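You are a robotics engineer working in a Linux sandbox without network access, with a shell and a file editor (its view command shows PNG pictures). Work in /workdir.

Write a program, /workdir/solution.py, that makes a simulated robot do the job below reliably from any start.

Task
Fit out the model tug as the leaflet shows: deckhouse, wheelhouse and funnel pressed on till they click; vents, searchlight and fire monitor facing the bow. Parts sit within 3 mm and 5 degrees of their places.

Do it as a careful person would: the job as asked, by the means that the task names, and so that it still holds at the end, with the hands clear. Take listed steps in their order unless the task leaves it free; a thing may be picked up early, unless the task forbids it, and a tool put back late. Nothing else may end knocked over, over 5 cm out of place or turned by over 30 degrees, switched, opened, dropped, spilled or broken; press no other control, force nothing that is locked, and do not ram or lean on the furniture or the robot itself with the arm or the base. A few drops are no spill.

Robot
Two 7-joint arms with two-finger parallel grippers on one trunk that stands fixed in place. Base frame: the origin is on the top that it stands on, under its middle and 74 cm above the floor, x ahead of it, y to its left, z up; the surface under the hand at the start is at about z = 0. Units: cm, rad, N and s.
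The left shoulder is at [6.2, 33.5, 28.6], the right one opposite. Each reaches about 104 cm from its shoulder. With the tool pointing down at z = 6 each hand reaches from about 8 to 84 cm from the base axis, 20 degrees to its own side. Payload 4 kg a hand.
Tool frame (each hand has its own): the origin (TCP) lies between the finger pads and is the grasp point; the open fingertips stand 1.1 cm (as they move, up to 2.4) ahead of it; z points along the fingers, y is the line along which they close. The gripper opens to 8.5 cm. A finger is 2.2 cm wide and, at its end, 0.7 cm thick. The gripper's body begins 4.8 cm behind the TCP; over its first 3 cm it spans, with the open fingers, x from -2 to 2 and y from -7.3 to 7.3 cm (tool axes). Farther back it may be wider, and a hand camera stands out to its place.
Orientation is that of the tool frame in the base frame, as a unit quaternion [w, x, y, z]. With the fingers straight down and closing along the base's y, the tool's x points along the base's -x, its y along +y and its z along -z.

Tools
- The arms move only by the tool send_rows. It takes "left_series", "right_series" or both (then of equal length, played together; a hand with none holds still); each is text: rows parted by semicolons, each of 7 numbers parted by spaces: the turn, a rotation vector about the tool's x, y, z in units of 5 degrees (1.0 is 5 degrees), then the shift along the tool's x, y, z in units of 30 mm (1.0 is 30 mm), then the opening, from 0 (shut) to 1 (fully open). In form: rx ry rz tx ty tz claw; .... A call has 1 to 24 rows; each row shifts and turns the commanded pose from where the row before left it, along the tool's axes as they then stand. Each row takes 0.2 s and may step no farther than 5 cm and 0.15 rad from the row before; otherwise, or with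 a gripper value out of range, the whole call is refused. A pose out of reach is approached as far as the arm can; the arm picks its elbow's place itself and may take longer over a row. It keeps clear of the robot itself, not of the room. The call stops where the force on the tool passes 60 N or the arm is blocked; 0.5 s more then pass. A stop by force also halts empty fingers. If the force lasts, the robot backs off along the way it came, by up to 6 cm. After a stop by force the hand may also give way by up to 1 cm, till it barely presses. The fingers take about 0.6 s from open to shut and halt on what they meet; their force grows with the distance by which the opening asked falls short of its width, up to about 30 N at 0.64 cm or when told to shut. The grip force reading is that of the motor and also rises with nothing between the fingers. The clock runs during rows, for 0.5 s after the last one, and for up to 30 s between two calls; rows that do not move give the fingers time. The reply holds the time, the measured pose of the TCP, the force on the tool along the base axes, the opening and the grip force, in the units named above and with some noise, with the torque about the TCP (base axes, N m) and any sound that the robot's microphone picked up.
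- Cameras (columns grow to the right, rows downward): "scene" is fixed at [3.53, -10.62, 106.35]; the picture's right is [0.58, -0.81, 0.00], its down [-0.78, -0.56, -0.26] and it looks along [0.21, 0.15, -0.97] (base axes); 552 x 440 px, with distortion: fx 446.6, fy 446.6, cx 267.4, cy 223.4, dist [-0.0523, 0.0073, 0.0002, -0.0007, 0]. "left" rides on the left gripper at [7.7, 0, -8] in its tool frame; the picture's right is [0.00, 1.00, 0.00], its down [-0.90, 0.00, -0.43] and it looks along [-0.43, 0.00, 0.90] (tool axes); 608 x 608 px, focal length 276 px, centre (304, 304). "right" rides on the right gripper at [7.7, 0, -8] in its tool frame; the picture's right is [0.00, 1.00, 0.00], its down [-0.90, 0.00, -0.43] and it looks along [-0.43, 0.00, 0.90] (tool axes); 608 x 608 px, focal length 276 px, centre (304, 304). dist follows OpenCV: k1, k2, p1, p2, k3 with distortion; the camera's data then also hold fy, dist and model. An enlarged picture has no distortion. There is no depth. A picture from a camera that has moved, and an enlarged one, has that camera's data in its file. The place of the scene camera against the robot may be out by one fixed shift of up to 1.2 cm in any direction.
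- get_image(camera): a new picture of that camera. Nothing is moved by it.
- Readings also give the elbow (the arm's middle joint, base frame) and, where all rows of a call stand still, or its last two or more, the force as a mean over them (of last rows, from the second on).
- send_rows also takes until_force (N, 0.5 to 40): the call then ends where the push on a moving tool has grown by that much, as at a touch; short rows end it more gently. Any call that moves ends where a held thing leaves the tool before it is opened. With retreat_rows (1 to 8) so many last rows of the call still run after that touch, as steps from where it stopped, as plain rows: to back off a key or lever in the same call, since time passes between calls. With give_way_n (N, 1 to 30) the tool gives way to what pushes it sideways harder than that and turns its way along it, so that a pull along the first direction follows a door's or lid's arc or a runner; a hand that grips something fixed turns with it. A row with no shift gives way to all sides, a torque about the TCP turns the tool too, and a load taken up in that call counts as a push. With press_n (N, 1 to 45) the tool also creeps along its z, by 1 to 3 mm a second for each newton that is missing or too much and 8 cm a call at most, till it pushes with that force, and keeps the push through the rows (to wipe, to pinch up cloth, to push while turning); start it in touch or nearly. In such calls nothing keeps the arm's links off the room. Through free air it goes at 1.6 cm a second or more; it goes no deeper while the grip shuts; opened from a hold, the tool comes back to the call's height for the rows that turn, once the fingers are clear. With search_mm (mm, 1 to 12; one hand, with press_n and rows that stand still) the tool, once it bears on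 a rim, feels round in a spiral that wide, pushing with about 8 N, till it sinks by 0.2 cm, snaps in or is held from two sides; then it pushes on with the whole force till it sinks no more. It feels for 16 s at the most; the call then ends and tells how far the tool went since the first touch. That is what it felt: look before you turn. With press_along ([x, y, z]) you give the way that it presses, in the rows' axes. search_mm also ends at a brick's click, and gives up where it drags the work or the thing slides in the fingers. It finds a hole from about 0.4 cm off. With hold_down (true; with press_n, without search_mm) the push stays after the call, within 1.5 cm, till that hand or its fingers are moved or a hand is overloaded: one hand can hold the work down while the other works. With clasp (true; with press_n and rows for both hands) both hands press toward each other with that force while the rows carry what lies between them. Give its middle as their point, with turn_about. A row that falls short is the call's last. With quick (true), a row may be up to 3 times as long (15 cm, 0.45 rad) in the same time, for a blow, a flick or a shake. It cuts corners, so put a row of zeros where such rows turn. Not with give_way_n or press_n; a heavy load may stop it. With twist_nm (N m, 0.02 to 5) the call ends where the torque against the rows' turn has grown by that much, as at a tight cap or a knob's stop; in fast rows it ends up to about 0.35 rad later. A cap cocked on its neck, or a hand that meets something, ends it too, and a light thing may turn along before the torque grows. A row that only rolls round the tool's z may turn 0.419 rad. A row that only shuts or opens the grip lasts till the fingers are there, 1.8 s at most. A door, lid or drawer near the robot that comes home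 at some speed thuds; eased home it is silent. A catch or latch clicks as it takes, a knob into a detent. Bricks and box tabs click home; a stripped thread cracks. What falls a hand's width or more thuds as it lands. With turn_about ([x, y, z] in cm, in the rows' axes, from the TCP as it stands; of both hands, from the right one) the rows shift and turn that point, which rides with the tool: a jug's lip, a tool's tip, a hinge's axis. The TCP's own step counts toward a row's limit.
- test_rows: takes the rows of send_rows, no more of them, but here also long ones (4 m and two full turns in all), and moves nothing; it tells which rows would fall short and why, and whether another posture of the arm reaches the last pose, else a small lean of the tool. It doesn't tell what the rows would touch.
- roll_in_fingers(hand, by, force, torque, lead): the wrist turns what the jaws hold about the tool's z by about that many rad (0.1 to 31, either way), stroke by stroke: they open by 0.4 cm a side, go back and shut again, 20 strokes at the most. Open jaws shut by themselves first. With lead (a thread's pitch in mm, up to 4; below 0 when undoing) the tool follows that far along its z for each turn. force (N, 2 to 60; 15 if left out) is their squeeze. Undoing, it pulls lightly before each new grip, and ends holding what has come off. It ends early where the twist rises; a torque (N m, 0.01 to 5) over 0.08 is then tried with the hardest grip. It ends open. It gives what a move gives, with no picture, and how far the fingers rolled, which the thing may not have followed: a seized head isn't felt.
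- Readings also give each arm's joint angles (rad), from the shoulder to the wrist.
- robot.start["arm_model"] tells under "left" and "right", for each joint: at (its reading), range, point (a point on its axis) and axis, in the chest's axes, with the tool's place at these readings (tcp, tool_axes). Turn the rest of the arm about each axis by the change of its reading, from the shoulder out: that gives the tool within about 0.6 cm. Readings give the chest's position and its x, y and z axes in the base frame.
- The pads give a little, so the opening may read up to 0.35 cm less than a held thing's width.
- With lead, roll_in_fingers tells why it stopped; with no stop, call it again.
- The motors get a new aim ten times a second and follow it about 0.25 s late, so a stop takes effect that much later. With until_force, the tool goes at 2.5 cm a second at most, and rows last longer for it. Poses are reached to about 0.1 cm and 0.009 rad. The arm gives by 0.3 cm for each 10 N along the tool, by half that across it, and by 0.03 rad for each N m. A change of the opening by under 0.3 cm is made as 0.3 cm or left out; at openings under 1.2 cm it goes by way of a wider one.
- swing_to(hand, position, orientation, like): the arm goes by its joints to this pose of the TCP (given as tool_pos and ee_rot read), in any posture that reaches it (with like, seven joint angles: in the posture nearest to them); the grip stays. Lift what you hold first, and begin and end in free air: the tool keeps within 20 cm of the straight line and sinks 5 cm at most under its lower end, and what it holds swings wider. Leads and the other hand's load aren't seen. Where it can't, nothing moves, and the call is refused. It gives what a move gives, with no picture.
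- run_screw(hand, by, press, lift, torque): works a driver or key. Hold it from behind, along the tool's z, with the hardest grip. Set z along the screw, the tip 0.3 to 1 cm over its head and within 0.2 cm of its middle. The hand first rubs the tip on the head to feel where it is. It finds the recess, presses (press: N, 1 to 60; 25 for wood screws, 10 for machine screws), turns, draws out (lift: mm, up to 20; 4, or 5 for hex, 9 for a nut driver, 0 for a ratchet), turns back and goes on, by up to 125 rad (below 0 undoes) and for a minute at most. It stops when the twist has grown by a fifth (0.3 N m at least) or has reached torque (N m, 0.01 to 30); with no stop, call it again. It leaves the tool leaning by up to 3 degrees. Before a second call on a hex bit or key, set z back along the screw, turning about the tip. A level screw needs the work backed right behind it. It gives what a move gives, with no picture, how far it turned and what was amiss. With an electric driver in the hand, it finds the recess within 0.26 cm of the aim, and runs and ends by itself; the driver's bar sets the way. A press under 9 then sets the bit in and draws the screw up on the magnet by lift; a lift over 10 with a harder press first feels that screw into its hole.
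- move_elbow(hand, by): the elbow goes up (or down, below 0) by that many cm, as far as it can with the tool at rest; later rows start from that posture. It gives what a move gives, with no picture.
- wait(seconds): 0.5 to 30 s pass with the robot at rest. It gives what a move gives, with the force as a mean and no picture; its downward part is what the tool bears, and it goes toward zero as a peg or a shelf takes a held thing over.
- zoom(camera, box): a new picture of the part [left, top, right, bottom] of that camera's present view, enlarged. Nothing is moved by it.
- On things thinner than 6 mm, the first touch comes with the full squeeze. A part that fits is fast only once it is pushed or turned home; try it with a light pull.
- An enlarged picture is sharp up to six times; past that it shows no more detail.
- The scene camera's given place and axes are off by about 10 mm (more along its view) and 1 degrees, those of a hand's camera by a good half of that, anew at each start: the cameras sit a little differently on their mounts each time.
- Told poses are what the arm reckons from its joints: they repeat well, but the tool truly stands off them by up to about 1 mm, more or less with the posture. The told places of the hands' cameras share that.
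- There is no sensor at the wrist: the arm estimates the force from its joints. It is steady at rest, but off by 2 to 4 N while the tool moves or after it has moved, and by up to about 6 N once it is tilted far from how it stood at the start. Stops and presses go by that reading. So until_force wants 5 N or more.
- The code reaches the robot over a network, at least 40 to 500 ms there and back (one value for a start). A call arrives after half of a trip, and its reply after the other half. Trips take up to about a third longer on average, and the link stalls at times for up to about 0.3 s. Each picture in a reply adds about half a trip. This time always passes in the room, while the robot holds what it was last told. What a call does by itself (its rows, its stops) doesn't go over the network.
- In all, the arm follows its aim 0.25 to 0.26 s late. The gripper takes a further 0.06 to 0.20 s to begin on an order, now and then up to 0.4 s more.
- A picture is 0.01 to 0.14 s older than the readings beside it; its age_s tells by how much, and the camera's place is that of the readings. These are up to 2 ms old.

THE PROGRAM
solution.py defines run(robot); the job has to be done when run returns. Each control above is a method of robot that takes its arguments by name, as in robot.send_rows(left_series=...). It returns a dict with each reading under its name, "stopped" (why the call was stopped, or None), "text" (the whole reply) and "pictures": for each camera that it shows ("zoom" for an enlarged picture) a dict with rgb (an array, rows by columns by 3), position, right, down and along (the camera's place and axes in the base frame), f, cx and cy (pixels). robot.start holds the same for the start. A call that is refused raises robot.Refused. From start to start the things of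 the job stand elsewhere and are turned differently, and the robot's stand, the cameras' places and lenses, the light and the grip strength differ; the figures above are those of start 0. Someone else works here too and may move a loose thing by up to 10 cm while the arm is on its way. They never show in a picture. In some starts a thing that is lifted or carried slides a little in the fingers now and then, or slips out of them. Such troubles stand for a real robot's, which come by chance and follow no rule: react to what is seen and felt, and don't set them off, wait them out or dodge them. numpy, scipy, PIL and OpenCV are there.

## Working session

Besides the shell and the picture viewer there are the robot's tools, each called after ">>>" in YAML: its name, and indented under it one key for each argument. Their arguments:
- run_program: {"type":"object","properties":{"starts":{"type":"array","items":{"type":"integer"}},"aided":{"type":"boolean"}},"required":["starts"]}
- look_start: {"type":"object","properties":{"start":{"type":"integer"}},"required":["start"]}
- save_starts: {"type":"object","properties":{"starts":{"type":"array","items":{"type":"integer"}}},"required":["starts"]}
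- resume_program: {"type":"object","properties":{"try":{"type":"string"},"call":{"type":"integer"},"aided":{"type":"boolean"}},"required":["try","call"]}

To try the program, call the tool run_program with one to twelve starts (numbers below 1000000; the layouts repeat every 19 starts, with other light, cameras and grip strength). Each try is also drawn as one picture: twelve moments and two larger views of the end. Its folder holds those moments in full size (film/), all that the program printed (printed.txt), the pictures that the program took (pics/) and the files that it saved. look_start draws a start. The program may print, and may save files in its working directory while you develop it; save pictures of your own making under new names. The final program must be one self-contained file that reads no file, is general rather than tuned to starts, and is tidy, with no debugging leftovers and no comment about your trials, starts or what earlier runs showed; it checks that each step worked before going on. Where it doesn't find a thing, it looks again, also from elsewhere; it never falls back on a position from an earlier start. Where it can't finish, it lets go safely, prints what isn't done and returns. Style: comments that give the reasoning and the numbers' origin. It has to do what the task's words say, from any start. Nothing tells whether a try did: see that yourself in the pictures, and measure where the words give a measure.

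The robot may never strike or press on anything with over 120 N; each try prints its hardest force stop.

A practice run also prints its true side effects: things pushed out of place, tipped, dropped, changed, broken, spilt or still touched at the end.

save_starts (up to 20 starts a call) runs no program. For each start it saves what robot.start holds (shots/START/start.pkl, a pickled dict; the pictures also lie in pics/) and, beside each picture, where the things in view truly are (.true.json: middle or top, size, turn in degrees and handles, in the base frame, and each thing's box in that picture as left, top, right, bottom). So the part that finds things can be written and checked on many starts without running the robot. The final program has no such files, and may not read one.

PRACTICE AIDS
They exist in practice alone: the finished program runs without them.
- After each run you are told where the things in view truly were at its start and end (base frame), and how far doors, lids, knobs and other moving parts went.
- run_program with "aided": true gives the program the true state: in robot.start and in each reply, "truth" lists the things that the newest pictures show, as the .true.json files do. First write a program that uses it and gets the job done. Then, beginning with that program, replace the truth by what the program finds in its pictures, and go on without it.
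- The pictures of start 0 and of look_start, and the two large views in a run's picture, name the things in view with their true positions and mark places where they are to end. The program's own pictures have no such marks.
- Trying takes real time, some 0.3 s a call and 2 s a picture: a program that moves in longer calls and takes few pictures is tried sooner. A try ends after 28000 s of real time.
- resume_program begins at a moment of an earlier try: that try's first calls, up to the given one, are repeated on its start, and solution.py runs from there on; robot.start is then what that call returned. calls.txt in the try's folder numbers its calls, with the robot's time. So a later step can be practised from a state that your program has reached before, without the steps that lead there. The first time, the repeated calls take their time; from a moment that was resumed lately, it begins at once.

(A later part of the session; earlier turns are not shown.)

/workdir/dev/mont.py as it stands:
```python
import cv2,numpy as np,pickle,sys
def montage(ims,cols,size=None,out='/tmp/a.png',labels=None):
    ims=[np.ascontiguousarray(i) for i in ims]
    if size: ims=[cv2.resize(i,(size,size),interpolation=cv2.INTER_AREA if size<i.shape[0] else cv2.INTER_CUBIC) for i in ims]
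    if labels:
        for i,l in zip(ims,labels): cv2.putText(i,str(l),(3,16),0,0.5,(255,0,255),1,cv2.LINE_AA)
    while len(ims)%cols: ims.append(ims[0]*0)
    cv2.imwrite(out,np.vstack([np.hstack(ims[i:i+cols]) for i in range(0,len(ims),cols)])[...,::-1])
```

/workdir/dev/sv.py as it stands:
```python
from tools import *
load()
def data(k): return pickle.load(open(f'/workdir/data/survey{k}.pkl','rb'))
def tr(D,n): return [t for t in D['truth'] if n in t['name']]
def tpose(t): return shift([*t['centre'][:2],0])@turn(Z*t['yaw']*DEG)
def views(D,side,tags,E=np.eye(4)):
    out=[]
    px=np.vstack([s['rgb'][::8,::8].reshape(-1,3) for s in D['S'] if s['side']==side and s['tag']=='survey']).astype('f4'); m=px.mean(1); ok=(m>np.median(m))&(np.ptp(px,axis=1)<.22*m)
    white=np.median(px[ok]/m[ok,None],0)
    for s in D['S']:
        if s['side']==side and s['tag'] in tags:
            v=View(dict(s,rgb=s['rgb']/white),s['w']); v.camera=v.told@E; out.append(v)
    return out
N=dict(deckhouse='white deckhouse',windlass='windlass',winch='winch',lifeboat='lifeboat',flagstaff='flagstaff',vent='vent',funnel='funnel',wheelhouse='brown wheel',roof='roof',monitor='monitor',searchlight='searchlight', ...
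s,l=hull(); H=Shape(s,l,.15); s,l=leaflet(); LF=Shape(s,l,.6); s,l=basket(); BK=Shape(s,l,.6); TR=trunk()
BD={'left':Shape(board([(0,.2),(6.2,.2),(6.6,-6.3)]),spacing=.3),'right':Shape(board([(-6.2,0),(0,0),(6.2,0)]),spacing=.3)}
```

```bash
cd /workdir/dev; cat src/60_plan.py; cat src/70_scout.py
```

```text
# ---------------------------------------------------------------- choosing a grip and a way

Grip = namedtuple("Grip", "cost tool width")  # tool: the tool's pose in the part's frame
Move = namedtuple("Move", "arm part grip spare target final")  # spare: how much wider than the part the fingers come
LET_GO, SET_FREE = 0.6, 1.6  # how much wider than a part the fingers open to leave it, aboard and on the table
LIFT = 3.5  # straight up, off any peg or edge, before a part is carried away
EMPTY_FLOOR = 13  # an empty hand travels above the tallest part, wherever that may stand
MOST_LEAN = 58 * DEG
FLIPS = (np.eye(4), turn(Z * np.pi))  # a grip is the same with the hand turned round


def lean(tool):
    return float(np.arccos(np.clip(-tool[2, 2], -1, 1)))


def heading(tool):
    """Where the camera's side of the hand points, once the hand is set upright."""
    x = (tip_onto(tool[:3, 2], -Z) @ tool)[:3, 0]
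    return np.arctan2(x[1], x[0])


def upright_tool(position, way):
    return shift(position) @ turn(Z * (way + np.pi)) @ DOWN


def backed(tool, distance):
    return tool @ shift(-distance * Z)


def standoff(part, grip):
    """How far the tool has to back off until its fingertips are clear of the part."""
    return fingertip(grip.width) - apply(inv(grip.tool), part.shape.corners)[:, 2].min() + 1.0


def routes(arm, start, end, skyline, points):
    """Ways from pose to pose that keep some points of the tool frame above the skyline.

    They go round the arm's foot. The first turns the hand the way that its last joint allows, the second the other way.
    """
    (r0, a0), (r1, a1) = ((np.hypot(x, y), np.arctan2(y, x)) for x, y, _ in (pose[:3, 3] - arm.shoulder for pose in (start, end)))
    first = heading(start)
    spin = wrapped(heading(end) - a1) - wrapped(first - a0) + a1 - a0
    # Where the way bulges out under the shelf, it keeps the wrist below that.
    ceiling = 26 if max(r0, r1) * np.cos(np.clip(0, *sorted((a0, a1)))) > 29 else 99
    for spin in (spin, spin - np.copysign(2 * np.pi, spin)):
        count = int(max(norm(end[:3, 3] - start[:3, 3]) / 3, abs(spin) / 0.25, angle(start[:3, 2], end[:3, 2]) / 0.1)) + 2
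        poses = []
        for share in np.linspace(0, 1, count):
            radius, around = r0 + share * (r1 - r0), a0 + share * (a1 - a0)
            blend = start + share * (end - start)
            position = (*(arm.shoulder[:2] + radius * np.array([np.cos(around), np.sin(around)])), min(blend[2, 3], ceiling))
            poses.append(shift(position) @ tip_onto(-Z, unit(blend[:3, 2])) @ upright_tool(0, first + share * spin))
        clouds = [apply(pose, points) for pose in poses]
        lifts = np.array([max((skyline[Bench.cells(cloud)] - cloud[:, 2]).max(), 0) for cloud in clouds])
        # It is up one step early, and climbs by no more than 3 cm a step.
        apart = np.abs(np.subtract.outer(np.arange(count), np.arange(count)))
        lifts = (lifts - 3 * np.maximum(apart - 1, 0)).max(1)
        poses = [shift(lift * Z) @ pose for lift, pose in zip(lifts, poses)]
        if lifts.max() < 30 and all(arm.has_room(pose) for pose in poses[1:]):
            yield poses + [end]


def clearance(grip, up, floor):
    """How far the hand stays over a floor. Both the way up and the floor's level are in the part's frame."""
    return (apply(grip.tool, gripper(round(grip.width, 1)).corners) @ up).min() - floor


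def fitting_grips(part):
    """The grips by which a part can be put on its seat."""
    for axis, height, reach, cost in part.holds:
        for pitch in DEG * np.arange(-32, 33, 8):
            pinch = frame(np.cross(axis, -Z), axis, -Z, height * Z) @ turn(Y * pitch)
            x, y, z = apply(inv(pinch), part.shape.cloud).T
            for depth, aside in grid(np.linspace(reach, 0.3, 2 + int(reach / 0.6)), (0, -0.4, 0.4, -0.8, 0.8)):
                held = y[(abs(x - aside) < PAD_HALF_WIDTH) & (z < depth) & (z > depth - PAD_LENGTH)]
                width = np.ptp(held)
                tool = pinch @ shift((aside, held.min() + width / 2, depth - fingertip(width)))
                for flip in FLIPS:
                    yield Grip(cost + 0.5 * abs(pitch) + 1 - depth / reach + abs(aside), tool @ flip, width)


def any_grips(part, closings):
    """The grips, closing along one of some directions, at which the pads meet a part squarely at opposite places."""
    every = len(part.shape.skin) // 3000 + 1
    skin, normals, up = part.shape.skin[::every], part.shape.skin_normals[::every], part.pose[2, :3]
    for closing in (closing for closing in closings if abs(closing @ up) < 0.75):
        level, facing = unit(np.cross(up, closing)), normals @ closing
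        for pitch in DEG * np.arange(-56, 57, 8):
            pinch = frame(level, closing, np.cross(level, closing), skin.mean(0)) @ turn(Y * pitch)
            x, y, z = (points := apply(inv(pinch), skin)).T
            asides = np.linspace(x.min() - 0.6, x.max() + 0.6, 13)
            for aside, depth in grid(asides, np.linspace(z.min() + 0.4, z.max() + 0.3, 6 + int(np.ptp(z)))):
                inset = np.minimum(PAD_HALF_WIDTH - abs(x - aside), depth - z)
                between_pads = (inset > -0.08) & (z > depth - PAD_LENGTH)
                if not between_pads.any():
                    continue
                low, high = y[between_pads].min(), y[between_pads].max()
                sides = [between_pads & (inset > 0.15) & side
                         for side in ((y < low + 0.08) & (facing < -0.85), (y > high - 0.08) & (facing > 0.85))]
                if not (sides[0].any() and sides[1].any() and 0.2 < high - low < 7):
                    continue
                tool = pinch @ shift((aside, (low + high) / 2, depth - fingertip(high - low)))
                first, second = (points[side][::side.sum() // 40 + 1, ::2] for side in sides)
                skew = cdist(first, second).min() / (high - low)
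                if skew < 0.3:
                    # Best are deep grips on faces that lie flat against the pads, near the part's middle.
                    cost = sum(5 * (1 - abs(facing[side]).max()) + max(0.7 - inset[side].max(), 0) for side in sides)
                    cost += 3 * skew + 0.2 * norm(first.mean(0)) + 0.3 / (high - low)
                    for flip in FLIPS:
                        yield Grip(cost, tool @ flip, high - low)


def square_closings(part):
    """The part's own axes; and, since a round one may lie on any side, the level direction across it."""
    up = part.pose[2, :3]
    return [X, Y, Z] + ([unit(np.cross(Z, up))] if part.rolls and abs(up[2]) < 0.9 else [])


def oblique_closings(part):
    return [apply(turn(Z * way) @ turn(Y * slope), X) @ part.pose[:3, :3]
            for way, slope in DEG * grid(range(0, 180, 15), (0, -18, 18))]


def tightness(part, grip, pose, spare, others):
    """A cost for how near the hand comes to other things as it takes or leaves a part there; None if too near."""
    tool, shut, opened = pose @ grip.tool, gripper(round(grip.width, 1)), gripper(round(grip.width + spare, 1))
    itself = [Thing(part.name, part.shape, pose)]
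    retreat = [(opened, backed(tool, back)) for back in (0, 1, 2.2, standoff(part, grip))]
    least = 0.6
    for hand, where in retreat + [(shut, shift(lift * Z) @ tool) for lift in (0, 1.5, 3.5)]:
        least = gap(hand, where, others, least)
        if least < 0.06:
            return None
    # Behind the fingers the hand's shape is known less well.
    if gap(hand_body(), tool, others + itself) < 0.7 or any(gap(hand, where, itself, 0.1) < 0.04 for hand, where in retreat):
        return None
    return 0.12 / least - 0.2


def pickup(bench, arm, part, grip):
    """A cost for taking a part by a grip, and the spare opening that there is room for; None if it cannot be done."""
    tool = part.pose @ grip.tool
    if all(map(arm.has_room, (tool, backed(tool, standoff(part, grip)), shift(LIFT * Z) @ tool))):
        for spare, extra in ((1.5, 0), (0.9, 0.4), (0.5, 1.2)):
            cost = tightness(part, grip, part.pose, spare, bench.things(part))
            if cost is not None:
                return cost + extra, spare
    return None


def load_points(part, grip):
    return np.vstack([gripper(round(grip.width, 1)).cloud, apply(inv(grip.tool), part.shape.cloud[::5])])


def can_do(bench, move):
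    """Whether the arm gets to the part and from there to the target, by the robot's own judgement."""
    arm, part, grip = move.arm, move.part, move.grip
    take, leave = part.pose @ grip.tool, move.target @ grip.tool
    back = standoff(part, grip)
    for there in routes(arm, arm.pose, backed(take, back), bench.skyline(EMPTY_FLOOR), gripper(FULLY_OPEN).cloud):
        if arm.reaches(thinned(there) + [take]):
            skyline = bench.skyline(bench.ship_top() + 1 if move.final else LIFT, part)
            return any(arm.reaches(thinned(there) + [take] + thinned(onward) + [backed(leave, back)])
                       for onward in routes(arm, take, leave, skyline, load_points(part, grip)))
    return False


def usable(part, grips, stances, most_lean, most_drop):
    """Pair grips with stances, each a cost and the part's direction that is to point up.

    Gives, cheapest first, rows of cost, grip, that direction, and the height from which the part
    has to drop because a fingertip would meet the floor before it does.
    """
    rows = []
    stances = [(cost, up, (part.shape.corners @ up).min()) for cost, up in stances]
    for grip in grips:
        taking = lean(part.pose @ grip.tool)
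        if taking < MOST_LEAN and clearance(grip, part.pose[2, :3], -part.pose[2, 3]) > 0.08:
            failures = sum(norm(grip.tool - bad.tool) < 1 for bad in part.bad_grips)
            for cost, up, floor in stances:
                leaving, drop = angle(-grip.tool[:3, 2], up), max(0.12 - clearance(grip, up, floor), 0)
                if leaving < most_lean and drop <= most_drop:
                    rows.append((grip.cost + cost + failures + taking ** 2 + 2 * leaving ** 2 + 4 * drop, grip, up, drop))
    return sorted(rows, key=lambda row: row[0])


def best_move(bench, arm, part, rows, targets, final=False, wanted=lambda target: True):
    """The cheapest move by one of the usable rows to one of the targets(up, drop), each a cost and a pose.

    The tests take time, so each is made only when a move has come to be the cheapest without it.
    """
    others, tried, number, asked = bench.things(part), Counter(), itertools.count(), 0
    queue = [(cost + arm.strain(part.pose @ grip.tool), next(number), "take", (grip, up, drop))
             for cost, grip, up, drop in rows if arm.has_room(part.pose @ grip.tool)]
    heapq.heapify(queue)
    while queue and asked < 30:
        cost, _, test, item = heapq.heappop(queue)
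        if test == "take":
            grip, up, drop = item
            kind = grip.tool[:3, :3].tobytes() + up.tobytes()
            if (final or tried[kind] < 1 and len(tried) < 12) and (taken := pickup(bench, arm, part, grip)):
                tried[kind] += 1
                for extra, target in targets(up, drop):
                    if arm.has_room(target @ grip.tool):
                        heapq.heappush(queue, (cost + taken[0] + extra + arm.strain(target @ grip.tool), next(number), "leave",
                                               Move(arm, part, grip, taken[1], target, final)))
        elif test == "leave":
            extra = tightness(part, item.grip, item.target, LET_GO if final else SET_FREE, others)
            if extra is not None:
                heapq.heappush(queue, (cost + extra * final, next(number), "reach", item))
        elif wanted(item.target):
            if can_do(bench, item):
                return item
            asked += 1
    return None


def set_downs(part, spots):
    """Targets for best_move: the part at each of some spots, turned every way."""
    def targets(up, drop):
        turns = headings(12) @ tip_onto(up, Z)[:3, :3]
        return [(0.15 * rank, pose) for rank, spot in enumerate(spots) for pose in resting(part.shape, turns, spot, [spot[2] + drop])]
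    return targets


def stances(part):
    """The ways to set a part down that bring it nearer to standing."""
    up = part.pose[2, :3]
    found = [(0, Z)]
    if angle(up, Z) > 125 * DEG:  # too far for one move: onto a side first
        found += [(5, side) for side in (X, Y, -X, -Y)]
    elif angle(up, Z) > 60 * DEG and not part.rolls:  # a squat part drops onto its foot by itself
        found += [(8 * short, apply(turn(short * unit(np.cross(Z, up))), Z)) for short in DEG * np.array([10, 20, 28])]
    return found


def plan(bench, arm, part):
    """The next move for a part: to its seat; else to stand it up; else to where it can be stood up."""
    seats = [(0, bench.hull.pose @ seat) for seat in part.seats]
    rows = usable(part, fitting_grips(part), [(0, Z)], part.most_lean, 0)
    move = best_move(bench, arm, part, rows, lambda up, drop: seats, final=True)
    if move:
        return move
    rightings = usable(part, any_grips(part, square_closings(part)), stances(part), MOST_LEAN, 0.9)
    move = best_move(bench, arm, part, rightings, set_downs(part, bench.free_spots(arm, part)))
    kinds = list({grip.tool[:3, :3].tobytes(): grip for _, grip, _, _ in rightings[:200][::-1]}.values())

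    def can_be_righted(pose):
        return not kinds or any(arm.has_room(backed(pose @ grip.tool, 6)) and arm.strain(pose @ grip.tool) < 0.8
                                and tightness(part, grip, pose, 1.5, bench.things(part)) is not None for grip in kinds)

    return move or plan_aside(bench, arm, part, can_be_righted)


def plan_aside(bench, arm, part, wanted=lambda target: True):
    """A move that takes a part, just as it lies, to where there is room."""
    for closings in (square_closings(part), oblique_closings(part)):
        rows = usable(part, any_grips(part, closings), [(0, Z), (1, part.pose[2, :3])], MOST_LEAN, 0.5)
        move = best_move(bench, arm, part, rows, set_downs(part, bench.free_spots(arm, part)),
                         wanted=lambda target: target[2, 2] > 0.85 or wanted(target))
        if move:
            return move
    return None
# ---------------------------------------------------------------- getting about and looking

# Where the camera stands (x, y for the left hand) and which way it lies from the fingers while
# it surveys its half of the table. Four headings let the camera's own errors be told apart.
STATIONS = [(32, 37, 90), (40, 22, 0), (32, 14, -90), (22, 22, -170)]
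PARK = (31, 47, 90)
LOOSE = [0.25] * 3 + [6 * DEG] * 3  # the spread of a loose part's pose after the search
WAIST = 1.8  # about the height of a loose part's middle
FROM_AFAR = 0.27  # the share of its outline that makes a part worth a closer look


class Scout:
    """Moves the hands over the bench, and keeps what is known of it up to date."""

    def __init__(self, robot):
        self.bench = Bench()
        self.arms = [Arm(robot, "right"), Arm(robot, "left")]
        self.active = None  # the arm that is not parked

    @staticmethod
    def station(arm, x, y, way, height):
        return upright_tool((x, y * arm.sign, height), way * DEG * arm.sign) @ shift(-MOUNT[0, 3] * X)

    def unfold(self):
        """A shelf hangs over the far side of the table: both wrists come out from under it before they rise."""
        for arm in self.arms:
            arm.go([shift((31 - arm.pose[0, 3], 26 * arm.sign - arm.pose[1, 3], 0)) @ arm.pose])
        for arm in self.arms:
            arm.swing(self.station(arm, *PARK, 32))

    def travel(self, arm, end):
        """Take an empty hand over everything to a pose."""
        ways = list(routes(arm, arm.pose, end, self.bench.skyline(EMPTY_FLOOR), gripper(FULLY_OPEN).cloud))
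        if not ways:
            raise Setback(f"the {arm.side} arm finds no way")
        if not arm.follow(ways, 22):
            # The wrist has wound itself up. A swing may sink by 5 cm, so it is made high up.
            arm.go([shift(max(27 - arm.pose[2, 3], 0) * Z) @ arm.pose])
            arm.swing(shift(max(27 - end[2, 3], 0) * Z) @ end)
            if not arm.follow([[arm.pose, end]], 22):
                raise Setback(f"the {arm.side} arm falls short")

    def use(self, arm):
        """Only one arm is over the table's middle at a time."""
        if self.active not in (arm, None):
            self.travel(self.active, self.station(self.active, *PARK, 32))
        self.active = arm
        return arm

    def arms_for(self, spot):
        """The arms, the nearer one first."""
        return sorted(self.arms, key=lambda arm: norm(arm.shoulder - spot) - 12 * (arm is self.active))

    def survey(self, arm):
        arm.opening, views = FULLY_OPEN, []
        for station in STATIONS:
            self.travel(self.use(arm), self.station(arm, *station, 36))
            views.append(arm.look(box((8, 55), sorted((-16 * arm.sign, 55 * arm.sign)), 0), 16))
        return views

    def overlook(self, spot, *regions):
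        """Two views of each region (points and the detail wanted), from above a spot to its left and right."""
        arm = self.use(self.arms_for(spot)[0])
        outward = (spot - arm.shoulder)[:2]
        over = np.clip(arm.shoulder[:2] + unit(outward) * max(norm(outward), 22), (20, RIGHT_WALL + 18), (44, 55))
        poses = [upright_tool((*over, 22), np.arctan2(outward[1], outward[0])) @ shift(aside * Y) for aside in (-8, 8)]
        arm.opening, skyline, views = FULLY_OPEN, self.bench.skyline(EMPTY_FLOOR), []
        for pose in sorted(poses, key=arm.distance):
            cloud = apply(pose, gripper(FULLY_OPEN).cloud)
            self.travel(arm, shift(np.clip((skyline[Bench.cells(cloud)] - cloud[:, 2]).max(), 0, 4.5) * Z) @ pose)
            views.append([arm.look(*region) for region in regions])
        return list(zip(*views))

    # ------------------------------------------------------------ the big things

    def find_upright(self, thing, views, spot):
        self.bench.stage(views, thing, *self.bench.parts)
        poses = [settle_level(thing.shape, views, pose, 0.5, 2 * DEG, [0.8, 0.5, 0.3])
                 for pose in search_upright(thing.shape, views, np.array(spot))]
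        thing.pose = max(poses, key=lambda pose: sum(support(thing.shape, views, pose)[1:3]))

    def get_bearings(self, arm):
        """Find how this hand's camera sits, the big things, and the parts on its side."""
        bench, views = self.bench, self.survey(arm)
        board, middle = bench.boards[arm.side], np.array([32, 28 * arm.sign, WAIST])

        # The board's plain outline is caught from afar, though the views disagree by up to 3 cm at first.
        def trial(pose):
            error, (pose,) = calibrate(views, [(board.shape, pose)], np.eye(4), [2.5, 2, 1.5, 1, 0.6, 0.3])
            return support(board.shape, views, pose).outline, error

        guesses = [search_upright(board.shape, [view], middle)[0] for view in views]
        arm.mount_error = trial(max(guesses, key=lambda pose: trial(pose)[0]))[1]
        for thing, spot in ((bench.hull, (28, 0, 0)), (board, middle), (bench.leaflet, (58, 0, 0)), (bench.basket, (42, 58, 0))):
            if (thing.pose is None or thing is bench.hull) and spot[1] * arm.sign >= 0:
                self.find_upright(thing, views, spot)
        near = []
        for way in (-140, -20, 100):
            self.travel(arm, upright_tool(bench.hull.pose[:3, 3] + 20 * Z, way * DEG * arm.sign) @ shift(-2.5 * X))
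            near.append(arm.look(apply(bench.hull.pose, bench.hull.shape.corners)))
        bench.stage(views, *bench.things())
        arm.mount_error, (bench.hull.pose, board.pose) = calibrate(
            views + near, [(bench.hull.shape, bench.hull.pose), (board.shape, board.pose)], arm.mount_error,
            [0.8, 0.5, 0.3, 0.2, 0.15])
        if not all(convincing(support(bench.hull.shape, some, bench.hull.pose), 0.4) for some in (views, near[-1:])):
            raise Setback("the hull is not made out")
        self.find_parts(views, middle, 26, [part for part in bench.parts if part.pose is None and part.side == arm.side])

    def see_ship(self, views, spot):
        """Make the ship's pose exact near a spot. Tells whether the views show it about where it was."""
        bench = self.bench
        members = [(bench.hull.shape, np.eye(4))] + [(part.shape, part.aboard) for part in bench.fitted()]
        before, pivot = bench.hull.pose, apply(inv(bench.hull.pose), spot)

        def place(x):
            return [inv(view.camera) @ nudged(before, x, pivot) @ aboard for view in views for _, aboard in members]

        bench.stage(views)
        pose = nudged(before, fit([(shape, view) for view in views for shape, _ in members], place,
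                                  [0.2, 0.2, 1e-3, 1e-4, 1e-4, DEG], [0.4, 0.25, 0.12, 0.07], 900), pivot)
        evidence = [support(shape, views, pose @ aboard) for shape, aboard in members]
        weights = [each.shown * shape.radius + 1e-6 for each, (shape, _) in zip(evidence, members)]
        if np.average([each.outline for each in evidence], weights=weights) < 0.4:
            return False
        bench.move_ship(pose)
        return True

    def find_ship(self, views):
        """Look for the ship round about where it was."""
        print("The ship has been moved.")
        bench, before = self.bench, self.bench.hull.pose
        self.find_upright(bench.hull, views, bench.hull.centre)
        bench.move_ship(bench.hull.pose)
        if not self.see_ship(views, bench.hull.centre):
            bench.move_ship(before)
            raise Setback("the ship is not made out")

    def visit_ship(self, part):
        """Two views of a part on the ship, with the ship's pose made sure."""
        (views,) = self.overlook(part.centre, (part.surroundings(2.5), 0))
        if not self.see_ship(views, part.centre):
            aboard = inv(self.bench.hull.pose) @ part.pose
            self.find_ship(*self.overlook(self.bench.hull.centre, (self.bench.hull.surroundings(10), 16)))
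            part.pose = self.bench.hull.pose @ aboard
            (views,) = self.overlook(part.centre, (part.surroundings(2.5), 0))
            self.see_ship(views, part.centre)
        return views

    # ------------------------------------------------------------ the parts

    def find_part(self, part, views, spots, outline, masked=False):
        """Look for a part near some spots, with or without what lies beneath masked out."""
        ground = self.bench.beneath(spots[0])
        self.bench.stage(views, part, *(thing for thing, _ in ground if not masked))
        poses = [*search(part.shape, views, spots, ground, 6), *([] if part.pose is None else [part.pose])]
        self.bench.stage(views, part)
        poses = np.array([settle(part.shape, views, pose, LOOSE, [0.3, 0.2, 0.12]) for pose in poses])
        pose, evidence = likeliest(part.shape, views, poses[over_ground(part.shape, poses, ground) > -0.25])
        part.pose = self.at_rest(part, views, pose) if convincing(evidence, outline) else None

    def at_rest(self, part, views, pose):
        """The pose made more exact by knowing that the part lies on something level."""
        centre = apply(pose, part.shape.centre)
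        if angle(pose[:3, 2], Z) < (6 if part.rolls else 2.5) * DEG:
            pose = about(centre, tip_onto(pose[:3, 2], Z)) @ pose
        lowest = apply(pose, part.shape.corners)[:, 2].min()
        level = min([0, *(level for _, level in self.bench.beneath(centre))], key=lambda level: abs(level - lowest))
        if abs(level - lowest) < 0.35:
            pose = shift((level - lowest) * Z) @ pose
        return settle_level(part.shape, views, pose, 0.2, 3 * DEG, [0.2, 0.1])

    def find_parts(self, views, middle, reach, parts):
        """Look for parts all over a region: the conspicuous ones first, so that they mislead no other search."""
        for count, outline, masked in ((7, 0.38, True), (14, FROM_AFAR, False)):
            for part in sorted(parts, key=lambda part: -len(part.shape.skin)):
                if part.pose is None:
                    self.bench.stage(views, *(thing for thing, _ in self.bench.beneath(middle) if not masked))
                    self.find_part(part, views, likely_spots(part.shape, views, middle, reach, count), outline, masked)

    def confirm(self, part):
        """Look closely at where a part is thought to be, and whether its neighbours are still in their places."""
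        spot = part.centre
        close, wide = self.overlook(spot, (part.surroundings(3), 0), (spot + box(15, 15, 0), 18))
        self.bench.stage(wide)
        for thing in [other for other in self.bench.loose() if other is not part] + [self.bench.hull]:
            pose = settle_level(thing.shape, wide, thing.pose, 0.1, DEG, [0.3, 0.2])
            evidence = support(thing.shape, wide, pose)
            if evidence.shown > 0.5 and not convincing(evidence, FROM_AFAR):
                self.find_ship(wide) if thing is self.bench.hull else thing.lose(thing.centre)
        self.find_part(part, close, [spot], 0.45)
        if part.pose is None:
            part.lose(spot if part.lost_at is None else part.lost_at)
            self.find_parts(wide, np.append(spot[:2], WAIST), 13, [part])
            return False
        part.lost_at = None
        return True

    def hiding_places(self, part):
        """The middles of the regions to search for a part, nearest first to where it was lost or should have been."""
        spot = self.bench.boards[part.side].centre if part.lost_at is None else part.lost_at
        on_deck = apply(self.bench.hull.pose, np.array([(-8, 0, DECK + 1), (8, 0, DECK + 1), (0, 0, UPPER_DECK + 1)]))
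        middles = [np.append(spot[:2], WAIST), *on_deck, *grid((20, 42), range(-44, 45, 22), [WAIST])]
        return sorted(middles, key=lambda middle: norm((middle - spot)[:2]))

    def locate(self, part):
        """Make sure of a loose part's pose, and search for it if it is not where it was."""
        def confirmed():  # a look that fails may turn the part up near by, which takes a second one
            return any(part.pose is not None and self.confirm(part) for _ in range(2))

        if confirmed():
            return
        for middle in self.hiding_places(part):
            part.pose = None
            self.find_parts(*self.overlook(middle, (middle + box(17, 17, 0), 25)), middle, 15, [part])
            if confirmed():
                return
        part.pose = None
        raise Setback(f"the {part.name} is nowhere to be seen")
```

```bash
cd /workdir/dev; cat src/80_job.py; cat x_debug.py; cat p1.py; cat lg; cat rv.py
```

```text
# ---------------------------------------------------------------- handling a part

ON_PEG = 0.4  # a part that stays this far over its seat stands on top of a peg: they are 0.6 to 0.85 cm tall
OVER_PEGS = 1.0


class Transfer:
    """One move: a part is taken, and then fitted or set down."""

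    def __init__(self, scout, move):
        self.scout, self.bench, self.move = scout, scout.bench, move
        self.arm, self.part, self.grip = move.arm, move.part, move.grip

    def carry_out(self):
        self.take()
        origin = self.part.pose
        try:
            self.go_to(shift(LIFT * Z) @ origin, 5)
            self.check_grip(self.look())
            if self.move.final:
                self.fit_on(inv(self.bench.hull.pose) @ self.move.target)
            else:
                self.set_down(self.move.target)
        except (Setback, self.arm.robot.Refused):
            if self.holds():
                self.go_to(shift(LIFT * Z) @ self.carried(), 5)
                self.set_down(origin, looking=False)
            raise

    def take(self):
        arm, part, grip = self.arm, self.part, self.grip
        back = standoff(part, grip)
        arm.opening = min(grip.width + 3, FULLY_OPEN)
        self.scout.travel(arm, backed(part.pose @ grip.tool, back))
        view = arm.look(part.surroundings(0.5))
        self.bench.stage([view], part)
        pose = settle_level(part.shape, [view], part.pose, 0.2, 1.5 * DEG, [0.35, 0.2, 0.1])
        if support(part.shape, [view], pose).outline < 0.4:  # colours do not tell here, in the hand's shadow
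            raise Setback(f"the {part.name} does not lie as it did")
        part.pose, tool = pose, pose @ grip.tool
        arm.opening = min(grip.width + self.move.spare, FULLY_OPEN)
        arm.go([backed(tool, back - 0.5)], rest=2)
        if arm.go([backed(tool, 0.3)], 2.5, until_force=8):
            arm.go([tool], 2.5, 1, until_force=8)
        if arm.distance(tool) < 0.25:
            arm.trim(tool, 0.07)
            arm.grip(0)
        if abs(arm.width - grip.width) > 0.4:
            part.bad_grips.append(grip)
            self.let_go(self.move.spare)
            raise Setback(f"the fingers did not get hold of the {part.name}")
        # The closing fingers centre the part; across them it stays where it was.
        self.grip = grip._replace(tool=grip.tool @ shift((inv(tool) @ arm.pose)[:3, 3] * (1, 0, 1)))

    def holds(self):
        return self.arm.opening == 0 and self.arm.width > 0.12

    def carried(self):
        return self.arm.pose @ inv(self.grip.tool)

    def check_hold(self):
        if not self.holds():
            self.part.lose(self.arm.pose[:3, 3])
            raise Setback(f"the {self.part.name} slipped out of the fingers")

    def go_to(self, pose, speed):
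        """Move the part straight to a pose."""
        done = self.arm.go([pose @ self.grip.tool], speed, 1)
        self.check_hold()
        if not done:
            raise Setback(f"the {self.part.name} was stopped on its way")

    def carry_to(self, pose, floor):
        """Move the part over everything to a pose."""
        ways = routes(self.arm, self.arm.pose, pose @ self.grip.tool, self.bench.skyline(floor, self.part),
                      load_points(self.part, self.grip))
        try:
            if not self.arm.follow(ways, 14):
                raise Setback(f"the {self.arm.side} arm finds no way with the {self.part.name}")
        finally:
            self.check_hold()

    def look(self, *more_points):
        self.part.pose = self.carried()
        return self.arm.look(np.vstack([self.part.surroundings(0.5), *more_points]))

    def check_grip(self, view):
        """See whether the part has slid between the pads, and if so where it is now.

        One view tells little about distance and pitch, so the grip as it was made is kept unless the view is against it.
        """
        part, tool = self.part, view.hand[1]
        self.bench.stage([view], part)
        expected = tool @ inv(self.grip.tool)
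        centre = apply(expected, part.shape.centre)

        def attempt(pose, spread):
            pose = settle(part.shape, [view], pose, spread, [0.3, 0.2, 0.1, 0.06], tool)
            return support(part.shape, [view], pose).outline, pose

        free = [0.2, 0.05, 0.2, 0.5 * DEG, 8 * DEG, (4 if part.rolls else 0.5) * DEG]
        outline, pose = attempt(expected, [0.1, 0.1, 1e-3, 1e-4, 1e-4, 1e-4])
        if outline < max(0.45, attempt(pose, free)[0] - 0.15) or norm(apply(pose, part.shape.centre) - centre) > 0.12:
            starts = [shift(tool[:3, :3] @ (x, 0, z)) @ about(centre, turn(tool[:3, 1] * pitch)) @ expected
                      for x, z, pitch in grid((0, -0.5, 0.5), (0, 0.5), (0, -0.2, 0.2))]
            outline, pose = max((attempt(start, free) for start in starts), key=lambda pair: pair[0])
            if outline < 0.4:
                raise Setback(f"the {part.name} is not in the fingers as it should be")
            print(f"The {part.name} has slid in the fingers.")
        part.pose, self.grip = pose, self.grip._replace(tool=inv(pose) @ tool)

    def let_go(self, spare):
        self.arm.grip(self.grip.width + spare)
        self.arm.go([backed(self.arm.pose, standoff(self.part, self.grip))], 4)

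    def set_down(self, target, looking=True):
        self.carry_to(shift(2 * Z) @ target, LIFT)
        if looking:
            self.check_grip(self.look())
        self.arm.go([shift(height * Z) @ target @ self.grip.tool for height in (1, -0.4)], 1, until_force=5)
        self.let_go(SET_FREE)
        self.part.pose = target

    def take_aim(self, seat):
        """Look at the part and its seat together, so that the camera's errors cancel. Gives the seat's pose."""
        bench = self.bench
        target = bench.hull.pose @ seat
        view = self.look(apply(target, self.part.shape.corners), target[:3, 3] + box(3.5, 3.5, 0))
        self.check_grip(view)
        return bench.hull.pose @ seat if self.scout.see_ship([view], target[:3, 3]) else None

    def fit_on(self, seat):
        arm, part, bench = self.arm, self.part, self.bench
        floor, clicks = bench.ship_top() + 1, arm.clicks
        hover = shift((floor - seat[2, 3]) * Z)  # over all of the ship, in case that has been moved
        for _ in range(4):
            self.carry_to(hover @ bench.hull.pose @ seat, floor)
            target = self.take_aim(seat)
            if target is None:
                self.scout.find_ship([arm.look(bench.hull.surroundings(10), 25)])
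                continue
            self.go_to(shift(self.leeway(target) + (OVER_PEGS + 0.3) * Z) @ target, 4)
            target = self.take_aim(seat)
            if target is not None and self.thread(target):
                break
            self.go_to(shift((floor - self.carried()[2, 3]) * Z) @ self.carried(), 4)
        else:
            raise Setback(f"the {part.name} does not go onto its pegs")
        if part.clicks:
            self.press_till_click(clicks)
        self.let_go(LET_GO)
        if part.clicks and arm.clicks == clicks:  # the pads slid along it: push on its top instead
            arm.grip(0)
            clear = arm.pose
            arm.go([target @ self.grip.tool], 1.5, until_force=6)
            self.press_till_click(clicks)
            arm.go([clear], 4)
        part.pose, part.aboard = target, seat
        if part.clicks and arm.clicks == clicks:
            print(f"The {part.name} was not heard to click.")

    def leeway(self, target):
        """The step aside that keeps part and hand farthest from their neighbours on the way down to the pegs."""
        others, hand = self.bench.things(self.part), gripper(round(self.grip.width, 1))
        if gap(hand, target @ self.grip.tool, others) < 0:
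            raise Setback(f"the fingers are in the way of the {self.part.name} as they hold it now")

        def room(aside):
            pose = shift(aside + 1.5 * Z) @ target
            return gap(hand, pose @ self.grip.tool, others, gap(self.part.shape, pose, others, 0.4))

        return max(0.25 * grid((0, -1, 1), (0, -1, 1), [0]) @ target[:3, :3].T, key=room)

    def thread(self, target):
        """Lower the part onto its pegs. Tells whether it went on."""
        arm, home = self.arm, target @ self.grip.tool
        arm.trim(shift(OVER_PEGS * Z) @ home, 0.04)
        arm.go([shift(-0.3 * Z) @ home], 0.6, until_force=6)
        self.check_hold()
        arm.press_down(10, 5)  # the pegs' cones draw it in
        if (arm.pose - home)[2, 3] > ON_PEG:
            arm.press_down(10, 2, search_mm=3)
        self.check_hold()
        return (arm.pose - home)[2, 3] < ON_PEG

    def press_till_click(self, clicks):
        """Push fits take up to 24 N, and the force is told to within 6 N."""
        for force in (30, 40):
            if self.arm.clicks == clicks:
                self.arm.press_down(force, 10)


# ---------------------------------------------------------------- the job

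MOST_MOVES = 10  # for one part: three at the most if all goes well


def inspect(scout, part):
    """Look at a fitted part. One that is not well within 3 mm and 5 degrees of its place counts as loose again."""
    views, bench = scout.visit_ship(part), scout.bench
    seated = bench.hull.pose @ part.aboard
    bench.stage(views, part)
    pose = settle(part.shape, views, seated, [0.1, 0.1, 0.3, DEG, DEG, 6 * DEG], [0.4, 0.2, 0.1, 0.06])
    off, turned_by = apply(pose, part.shape.centre) - part.centre, turn_between(seated, pose)
    if len(part.seats) > 2:  # round
        turned_by[2] = 0
    if not convincing(support(part.shape, views, pose), 0.4) or norm(off - 0.1 * Z) > 0.25 or norm(turned_by) > 4 * DEG:
        print(f"The {part.name} does not sit right.")
        if not part.clicks:
            part.pose, part.aboard = pose, None


def next_move(scout, part):
    """A move that brings a part on, by either arm; else one that clears a neighbour out of its way."""
    bench = scout.bench
    scout.locate(part)
    for other in bench.parts:
        if other.pose is None:
            scout.locate(other)
    for arm in sorted(scout.arms, key=lambda arm: norm(arm.shoulder - part.centre)):
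        if move := plan(bench, scout.use(arm), part):
            return move
    for other in sorted(bench.loose(), key=lambda other: norm(other.centre - part.centre))[1:3]:
        scout.locate(other)
        if move := plan_aside(bench, scout.active, other):
            return move
    raise Setback(f"there is no way to take the {part.name}")


def persist(robot, done, step, tries):
    """Repeat a step until it is done."""
    for _ in range(tries):
        if not done():
            try:
                step()
            except (Setback, robot.Refused) as setback:
                print(f"Setback: {setback}.")
    if not done():
        raise Setback("too many tries")


def fit_out(robot, scout):
    def advance():
        Transfer(scout, next_move(scout, part)).carry_out()
        if part.aboard is not None:
            inspect(scout, part)

    scout.unfold()
    for arm in scout.arms:
        found = []
        persist(robot, lambda: found, lambda: found.append(scout.get_bearings(arm)), 3)
    for part in scout.bench.parts:
        persist(robot, lambda: part.aboard is not None, advance, MOST_MOVES)
    # The parts that stand on a single peg may have been brushed round since.
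    for part in scout.bench.parts[:-1]:
        if part.rolls and not part.clicks:
            inspect(scout, part)
            persist(robot, lambda: part.aboard is not None, advance, MOST_MOVES)


def run(robot):
    scout = Scout(robot)
    try:
        fit_out(robot, scout)
    except (Setback, robot.Refused) as setback:
        print(f"Stopped: {setback}.")
    try:
        if scout.active:
            scout.active.grip(max(scout.active.opening, scout.active.width + LET_GO))
        scout.use(None)
    except (Setback, robot.Refused) as setback:
        print(f"The hand is not parked: {setback}.")
    left = [part.name for part in scout.bench.parts if part.aboard is None]
    print("Not fitted: " + ", ".join(left) + "." if left else "The tug is fitted out.")
# ---- development hooks
import pickle,time,sys,traceback,re,builtins
np.set_printoptions(suppress=True,linewidth=220,precision=2)
LOG=open('log.txt','w'); REC=[]; T0=time.time(); SC=[]; NV=[0]; TRUTH={}; NOW=[0]; CUR=[None]; ELB=[0]
def log(*a): builtins.print(*a,file=LOG,flush=True)
def print(*a): log('!!',*a); builtins.print(*a)
def six(T): return f"{T[:3,3]} {(turn_between(np.eye(4),T)/DEG).round(1)}"
def wrap(owner,name):
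    def deco(f):
        old=getattr(owner,name) if owner else globals()[name]
        new=lambda *a,**k:f(old,*a,**k)
        setattr(owner,name,new) if owner else globals().__setitem__(name,new)
    return deco
def caller(n=3):
    while sys._getframe(n).f_code.co_name.startswith('<'): n+=1
    return sys._getframe(n).f_code.co_name
TN={'hull':'tug hull','deckhouse':'white deckhouse','wheelhouse':'brown wheel','port vent':'vent','starboard vent':'vent'}
def true_of(name,c):
    L=[t for k,v in TRUTH.items() if TN.get(name,name) in k for t in v]
    return min(L,key=lambda t:norm(c-t['centre'])) if L else None
def vs(name,shape,p):
    c=apply(p,shape.centre); t=true_of(name,c); s=f"c={c} t{angle(p[:3,2],Z)/DEG:.0f} y{np.arctan2(p[1,0],p[0,0])/DEG:.0f}"
    return s+(f" TRUE d={(t['centre']-c).round(1)} t{t['tilt']} y{t['yaw']:.0f}" if t else '')
def ev(r): return f"{r[0]:.0f}:{r[1]*100:.0f}/{r[2]*100:.0f}/{r[3]*100:.0f}"
@wrap(Scout,'__init__')
def _(old,s,r): SC.append(s); old(s,r)
@wrap(Arm,'look')
def _(old,a,*x,**k):
    v=old(a,*x,**k); v.n=NV[0]; NV[0]+=1; s=255/max(255,np.percentile(v.rgb,99.95)); b=SC[0].bench
    cv2.imwrite(f'v{v.n:03d}.jpg',np.clip(v.rgb*s+.5,0,255).astype('u1')[...,::-1],[cv2.IMWRITE_JPEG_QUALITY,95,cv2.IMWRITE_JPEG_SAMPLING_FACTOR,cv2.IMWRITE_JPEG_SAMPLING_FACTOR_444])
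    v.rec=dict(kind='view',truth=dict(TRUTH),n=v.n,f=v.f,centre=v.centre,told=v.told,camera=v.camera,w=a.width,side=a.side,by=caller(),pose=a.pose,things={t.name:t.pose for t in b.things()},fitted=[p.name for p in b.fitted()],call=CALLS[0])
    REC.append(v.rec); return v
def note(by,name,views,pose,r):
    for v in views: v.rec['camera']=v.camera
    REC.append(dict(kind='fit',by=by,name=name,views=[v.n for v in views],pose=pose,ev=tuple(r)))
@wrap(Arm,'go')
def _(old,a,poses,*x,**k):
    r=old(a,poses,*x,**k); R=a.reply; c=caller()
    extra=' '.join(l for l in R['text'].split('\n') if not l.startswith(('left_','right_','time_s','chest','truth')) and 'joints allow' not in l)
    extra=re.sub(r'stopped in row (\d+) \(\w+ hand\): the force on the tool (has )?gr\w+ by',r'stop\1',extra)
    if k.keys()-{'rest'} and (c!='take' or R['stopped']) or extra or c=='grip':
        log(f"   go {c} #{CALLS[0]} t={R['time_s']:.0f} {' '.join(f'{q}={v}' for q,v in k.items() if q not in ('press_along','rest'))} p={a.pose[:3,3]} F={np.round(R[a.side+'_ft_force'])} w={a.width}",extra[:260])
    return r
@wrap(Arm,'trim')
def _(old,a,p,tol):
    n=CALLS[0]; old(a,p,tol)
    if CALLS[0]-n>2 or a.distance(p)>tol: log(f'   trim {CALLS[0]-n} calls, left {(a.pose-p)[:3,3]} {norm(turn_between(a.pose,p)):.4f}')
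@wrap(Arm,'swing')
def _(old,a,p): log('  SWING',a.side,a.reply[a.side+'_joint angles'],a.posture(p)); return old(a,p)
def name_of(shape): return ([t.name for t in [SC[0].bench.hull]+SC[0].bench.parts if t.shape is shape]+[None])[0]
PEND=[]
@wrap(None,'support')
def _(old,shape,views,pose):
    r=old(shape,views,pose); n=name_of(shape); c=caller()
    if c in('confirm','see_ship','attempt'):
        if r.shown>.2 or c=='attempt': PEND.append(f"{n[:4]*(c!='attempt')}{r[1]*100:.0f}"+(f"/{r[2]*100:.0f}" if c=='confirm' else ''))
    elif n and c not in('likeliest','find_upright'):
        log(f'  {c} {n} v{[v.n for v in views]} {ev(r)}',vs(n,shape,pose)); note(c,n,views,pose,r)
        if c=='inspect':
            p=[p for p in SC[0].bench.parts if p.name==n][0]; log('  SEATED',n,apply(pose,shape.centre)-p.centre,(turn_between(p.pose,pose)/DEG).round(1))
    return r
def pend(): s=' '.join(PEND[:9]); PEND.clear(); return s
@wrap(None,'likeliest')
def _(old,shape,views,poses):
    if PEND: log('  others',pend())
    p,r=old(shape,views,poses); n=name_of(shape)
    if p is None: log('  nothing for',n); return p,r
    log(f'  found {n} v{[v.n for v in views]} {ev(r)} low {apply(p,shape.corners)[:,2].min():.2f}',vs(n,shape,p)); note('find_part',n,views,p,r)
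    return p,r
def planned(old,b,arm,p,*x):
    t=time.time(); m=old(b,arm,p,*x)
    log(f"PLAN {old.__name__[5:]} {p.name} {arm.side} {time.time()-t:.0f}s at {time.time()-T0:.0f}s #{CALLS[0]}",m and f"final={m.final} w={m.grip.width:.2f} y={m.grip.tool[:3,1]} tip={apply(m.grip.tool,fingertip(m.grip.width)*Z)} lean {lean(p.pose@m.grip.tool)/DEG:.0f}->{lean(m.target@m.grip.tool)/DEG:.0f} spare {m.spare} take={(p.pose@m.grip.tool)[:3,3]} leave={(m.target@m.grip.tool)[:3,3]}")
    return m
wrap(None,'plan')(planned); wrap(None,'plan_aside')(planned)
@wrap(Transfer,'check_grip')
def _(old,j,view):
    g=j.grip; c=j.part.shape.centre
    try: old(j,view)
    finally:
        log(f'  grip v{view.n}',pend(),apply(inv(j.grip.tool),c)-apply(inv(g.tool),c),(turn_between(inv(g.tool),inv(j.grip.tool))/DEG).round(1),vs(j.part.name,j.part.shape,j.part.pose).split('] ',1)[1]); note('check_grip',j.part.name,[view],j.part.pose,(0,0,0,0))
@wrap(Transfer,'thread')
def _(old,j,target):
    r=old(j,target); log('  thread',r,(j.arm.pose-target@j.grip.tool)[:3,3]); return r
@wrap(Transfer,'carry_out')
def _(old,j):
    CUR[0]=j
    try: old(j)
    finally: CUR[0]=None
@wrap(Scout,'see_ship')
def _(old,j,views,spot):
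    b=j.bench.hull.pose; r=old(j,views,spot); a=j.bench.hull.pose
    log('  ship',r,pend(),(apply(a@inv(b),spot)-spot)[:2],(turn_between(b,a)/DEG).round(2)[2]); note('see_ship','hull',views,a,(0,0,0,0)); return r
CALLS=[0]
class Proxy:
    def __init__(s,r): s._r=r
    def __getattr__(s,n):
        v=getattr(s._r,n)
        if n in('start','Refused'): return v
        def f(**k):
            CALLS[0]+=1; r=v(**k); new={}
            if 'right_elbow' in r: ELB[0]=min(ELB[0],r['right_elbow'][1])
            if n=='move_elbow': log('   elbow',k['hand'],r[k['hand']+'_elbow'],r['stopped'] or '')
            for t in [t for t in r.get('truth') or [] if 'tilt' in t and 'yaw' in t]: new.setdefault(t['name'],[]).append(t)
            for name,L in new.items():
                j=CUR[0]; mine=j and j.arm.opening==0 and TN.get(j.part.name,j.part.name) in name
                for t in L:
                    O=TRUTH.get(name,[])
                    if len(O)>=len(L) and not mine:
                        o=min(O,key=lambda o:norm(np.subtract(o['centre'],t['centre'])))
                        if norm(np.subtract(o['centre'],t['centre']))>.25 or abs(o['tilt']-t['tilt'])>2 or abs(wrapped((o['yaw']-t['yaw'])*DEG))>2.5*DEG:
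                            log(f"  ** MOVED #{CALLS[0]} {name} {o['centre']} y{o['yaw']:.0f} t{o['tilt']} -> {t['centre']} y{t['yaw']:.0f} t{t['tilt']}")
                if 'vent' in name and len(L)==1 and len(TRUTH.get(name,[]))==2: L=L+[max(TRUTH[name],key=lambda o:norm(np.subtract(o['centre'],L[0]['centre'])))]
                TRUTH[name]=L
            return r
        return f
def verdict(robot):
    for cam in('scene','left','right'): robot.get_image(camera=cam)
    h=true_of('hull',np.zeros(3)); H=shift((*h['centre'][:2],0))@turn(Z*h['yaw']*DEG); out=[]
    for p in SC[0].bench.parts:
        c=apply(H@p.seats[0],p.shape.centre); t=true_of(p.name,c); n=len(p.seats)
        d=(t['centre']-c)@H[:3,:3]; y=wrapped(n*(t['yaw']-h['yaw'])*DEG)/DEG/n*(n<3)
        log('FINAL',p.name,d,round(y),t['tilt'])
        if norm(d)>.3 or abs(y)>2.5 or t['tilt']>2: out.append(f"{p.name} {d.round(1)} y{y:.0f} t{t['tilt']}")
    print('off:',out)
@wrap(None,'run')
def _(old,robot):
    P=Proxy(robot)
    try:
        old(P)
        if TRUTH: verdict(P)
    except Exception: log(traceback.format_exc()); print(traceback.format_exc()[-500:])
    pickle.dump(REC,open('rec.pkl','wb')); print(f"{time.time()-T0:.0f}s real, elbow {ELB[0]:.0f}")
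from sv import *
C=pickle.load(open('cal19.pkl','rb')); F=pickle.load(open('furn.pkl','rb'))
class R: start=pickle.load(open(glob.glob('/workdir/shots/*/start.pkl')[0],'rb'))
Arm.reaches=lambda s,p:True
arms={s:Arm(R,s) for s in ('left','right')}
b=Bench()
def setup(k):
    b.hull.pose=C[k,'left'][1]; b.leaflet.pose=F[k,'left','leaf']; b.basket.pose=F[k,'left','basket']
    for s in arms: b.boards[s].pose=F[k,s,'board']; arms[s].pose=upright_tool((31,25*arms[s].sign,22),0)
    f=pickle.load(open(f'/workdir/data/found{k}.pkl','rb'))
    for p in b.parts:
        i=[i for i,x in enumerate(f) if x[0] in p.name][0]; T=f.pop(i)[2]; p.aboard=None
        c=apply(T,p.shape.centre); Rm=T[:3,:3]
        if angle(T[:3,2],Z)<6*DEG: Rm=(tip_onto(T[:3,2],Z)@T)[:3,:3]
        p.pose=resting(p.shape,Rm[None],c,[0 if apply(T,p.shape.corners)[:,2].min()<.45 else .9])[0]
if __name__=='__main__':
  for k in map(int,sys.argv[1:]):
    setup(k); line=f'{k}: '; t0=time.time()
    for p in b.parts:
        line+=f'{p.name[:5]}'
        for it in range(4):
            arm=arms['left' if p.centre[1]>0 else 'right']; t1=time.time()
            m=plan(b,arm,p); tl=angle(p.pose[:3,2],Z)/DEG
            if tl>5: line+=f'<{tl:.0f}>'
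            if m is None: line+=' NONE!!'; break
            ax='xyz'[np.abs(m.grip.tool[:3,1]).argmax()]+'~'*int(np.abs(m.grip.tool[:3,1]).max()<.99)
            line+=f'({ax}{lean(p.pose@m.grip.tool)/DEG:.0f},{lean(m.target@m.grip.tool)/DEG:.0f}'+{1.5:'',.9:'t',.5:'T'}[m.spare]+(f" d{d:.1f}" if (d:=apply(m.target,p.shape.corners)[:,2].min()%.88)>.05 and d<.87 and not m.final else '')+(f' {time.time()-t1:.0f}s' if time.time()-t1>8 else '')+')'
            p.pose=m.target if m.final else resting(p.shape,m.target[None,:3,:3],apply(m.target,p.shape.centre),[.9*(b.heights(p)[b.cells(m.target[None,:3,3])][0]>.5)])[0]
            if m.final: break
        p.aboard=p.seats[0]; b.move_ship(b.hull.pose); line+=' '
    print(line.replace('0,0)',')'),f'{time.time()-t0:.0f}s',flush=True)
#!/bin/bash
grep -v "elbow" /workdir/runs/$1/log.txt | sed 's/  */ /g; s/\[ /[/g; s/ \]/]/g; s/stopped in row/row/; s/(left hand)//; s/(right hand)//; s/: the force on the tool changed.*/touch/; s/; the commanded pose.*//; s/-0\. /0 /g; s/-0\.\]/0]/g; s/\b0\. /0 /g' | cut -c1-${2:-175}
import glob,pickle,sys,os
exec('\n'.join(open(f).read() for f in sorted(glob.glob('/workdir/dev/src/*.py'))))
exec(open('/workdir/dev/draw.py').read())
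from mont import montage
np.set_printoptions(suppress=True,linewidth=220,precision=2)
class Run:
    def __init__(s,d):
        s.d=d if '/' in d else '/workdir/runs/'+d; s.R=pickle.load(open(s.d+'/rec.pkl','rb'))
        s.V={r['n']:r for r in s.R if r['kind']=='view'}; s.F=[r for r in s.R if r['kind']=='fit']
    def view(s,n):
        r=s.V[n]; T=r['told']
        v=View(dict(rgb=cv2.imread(f'{s.d}/v{n:03d}.jpg')[...,::-1],f=r['f'],cx=r['centre'][0]+.5,cy=r['centre'][1]+.5,along=T[:3,2],down=T[:3,1],position=T[:3,3]),np.clip(r['w'],0,8.5))
        v.camera=r['camera']; v.n=n; return v
```

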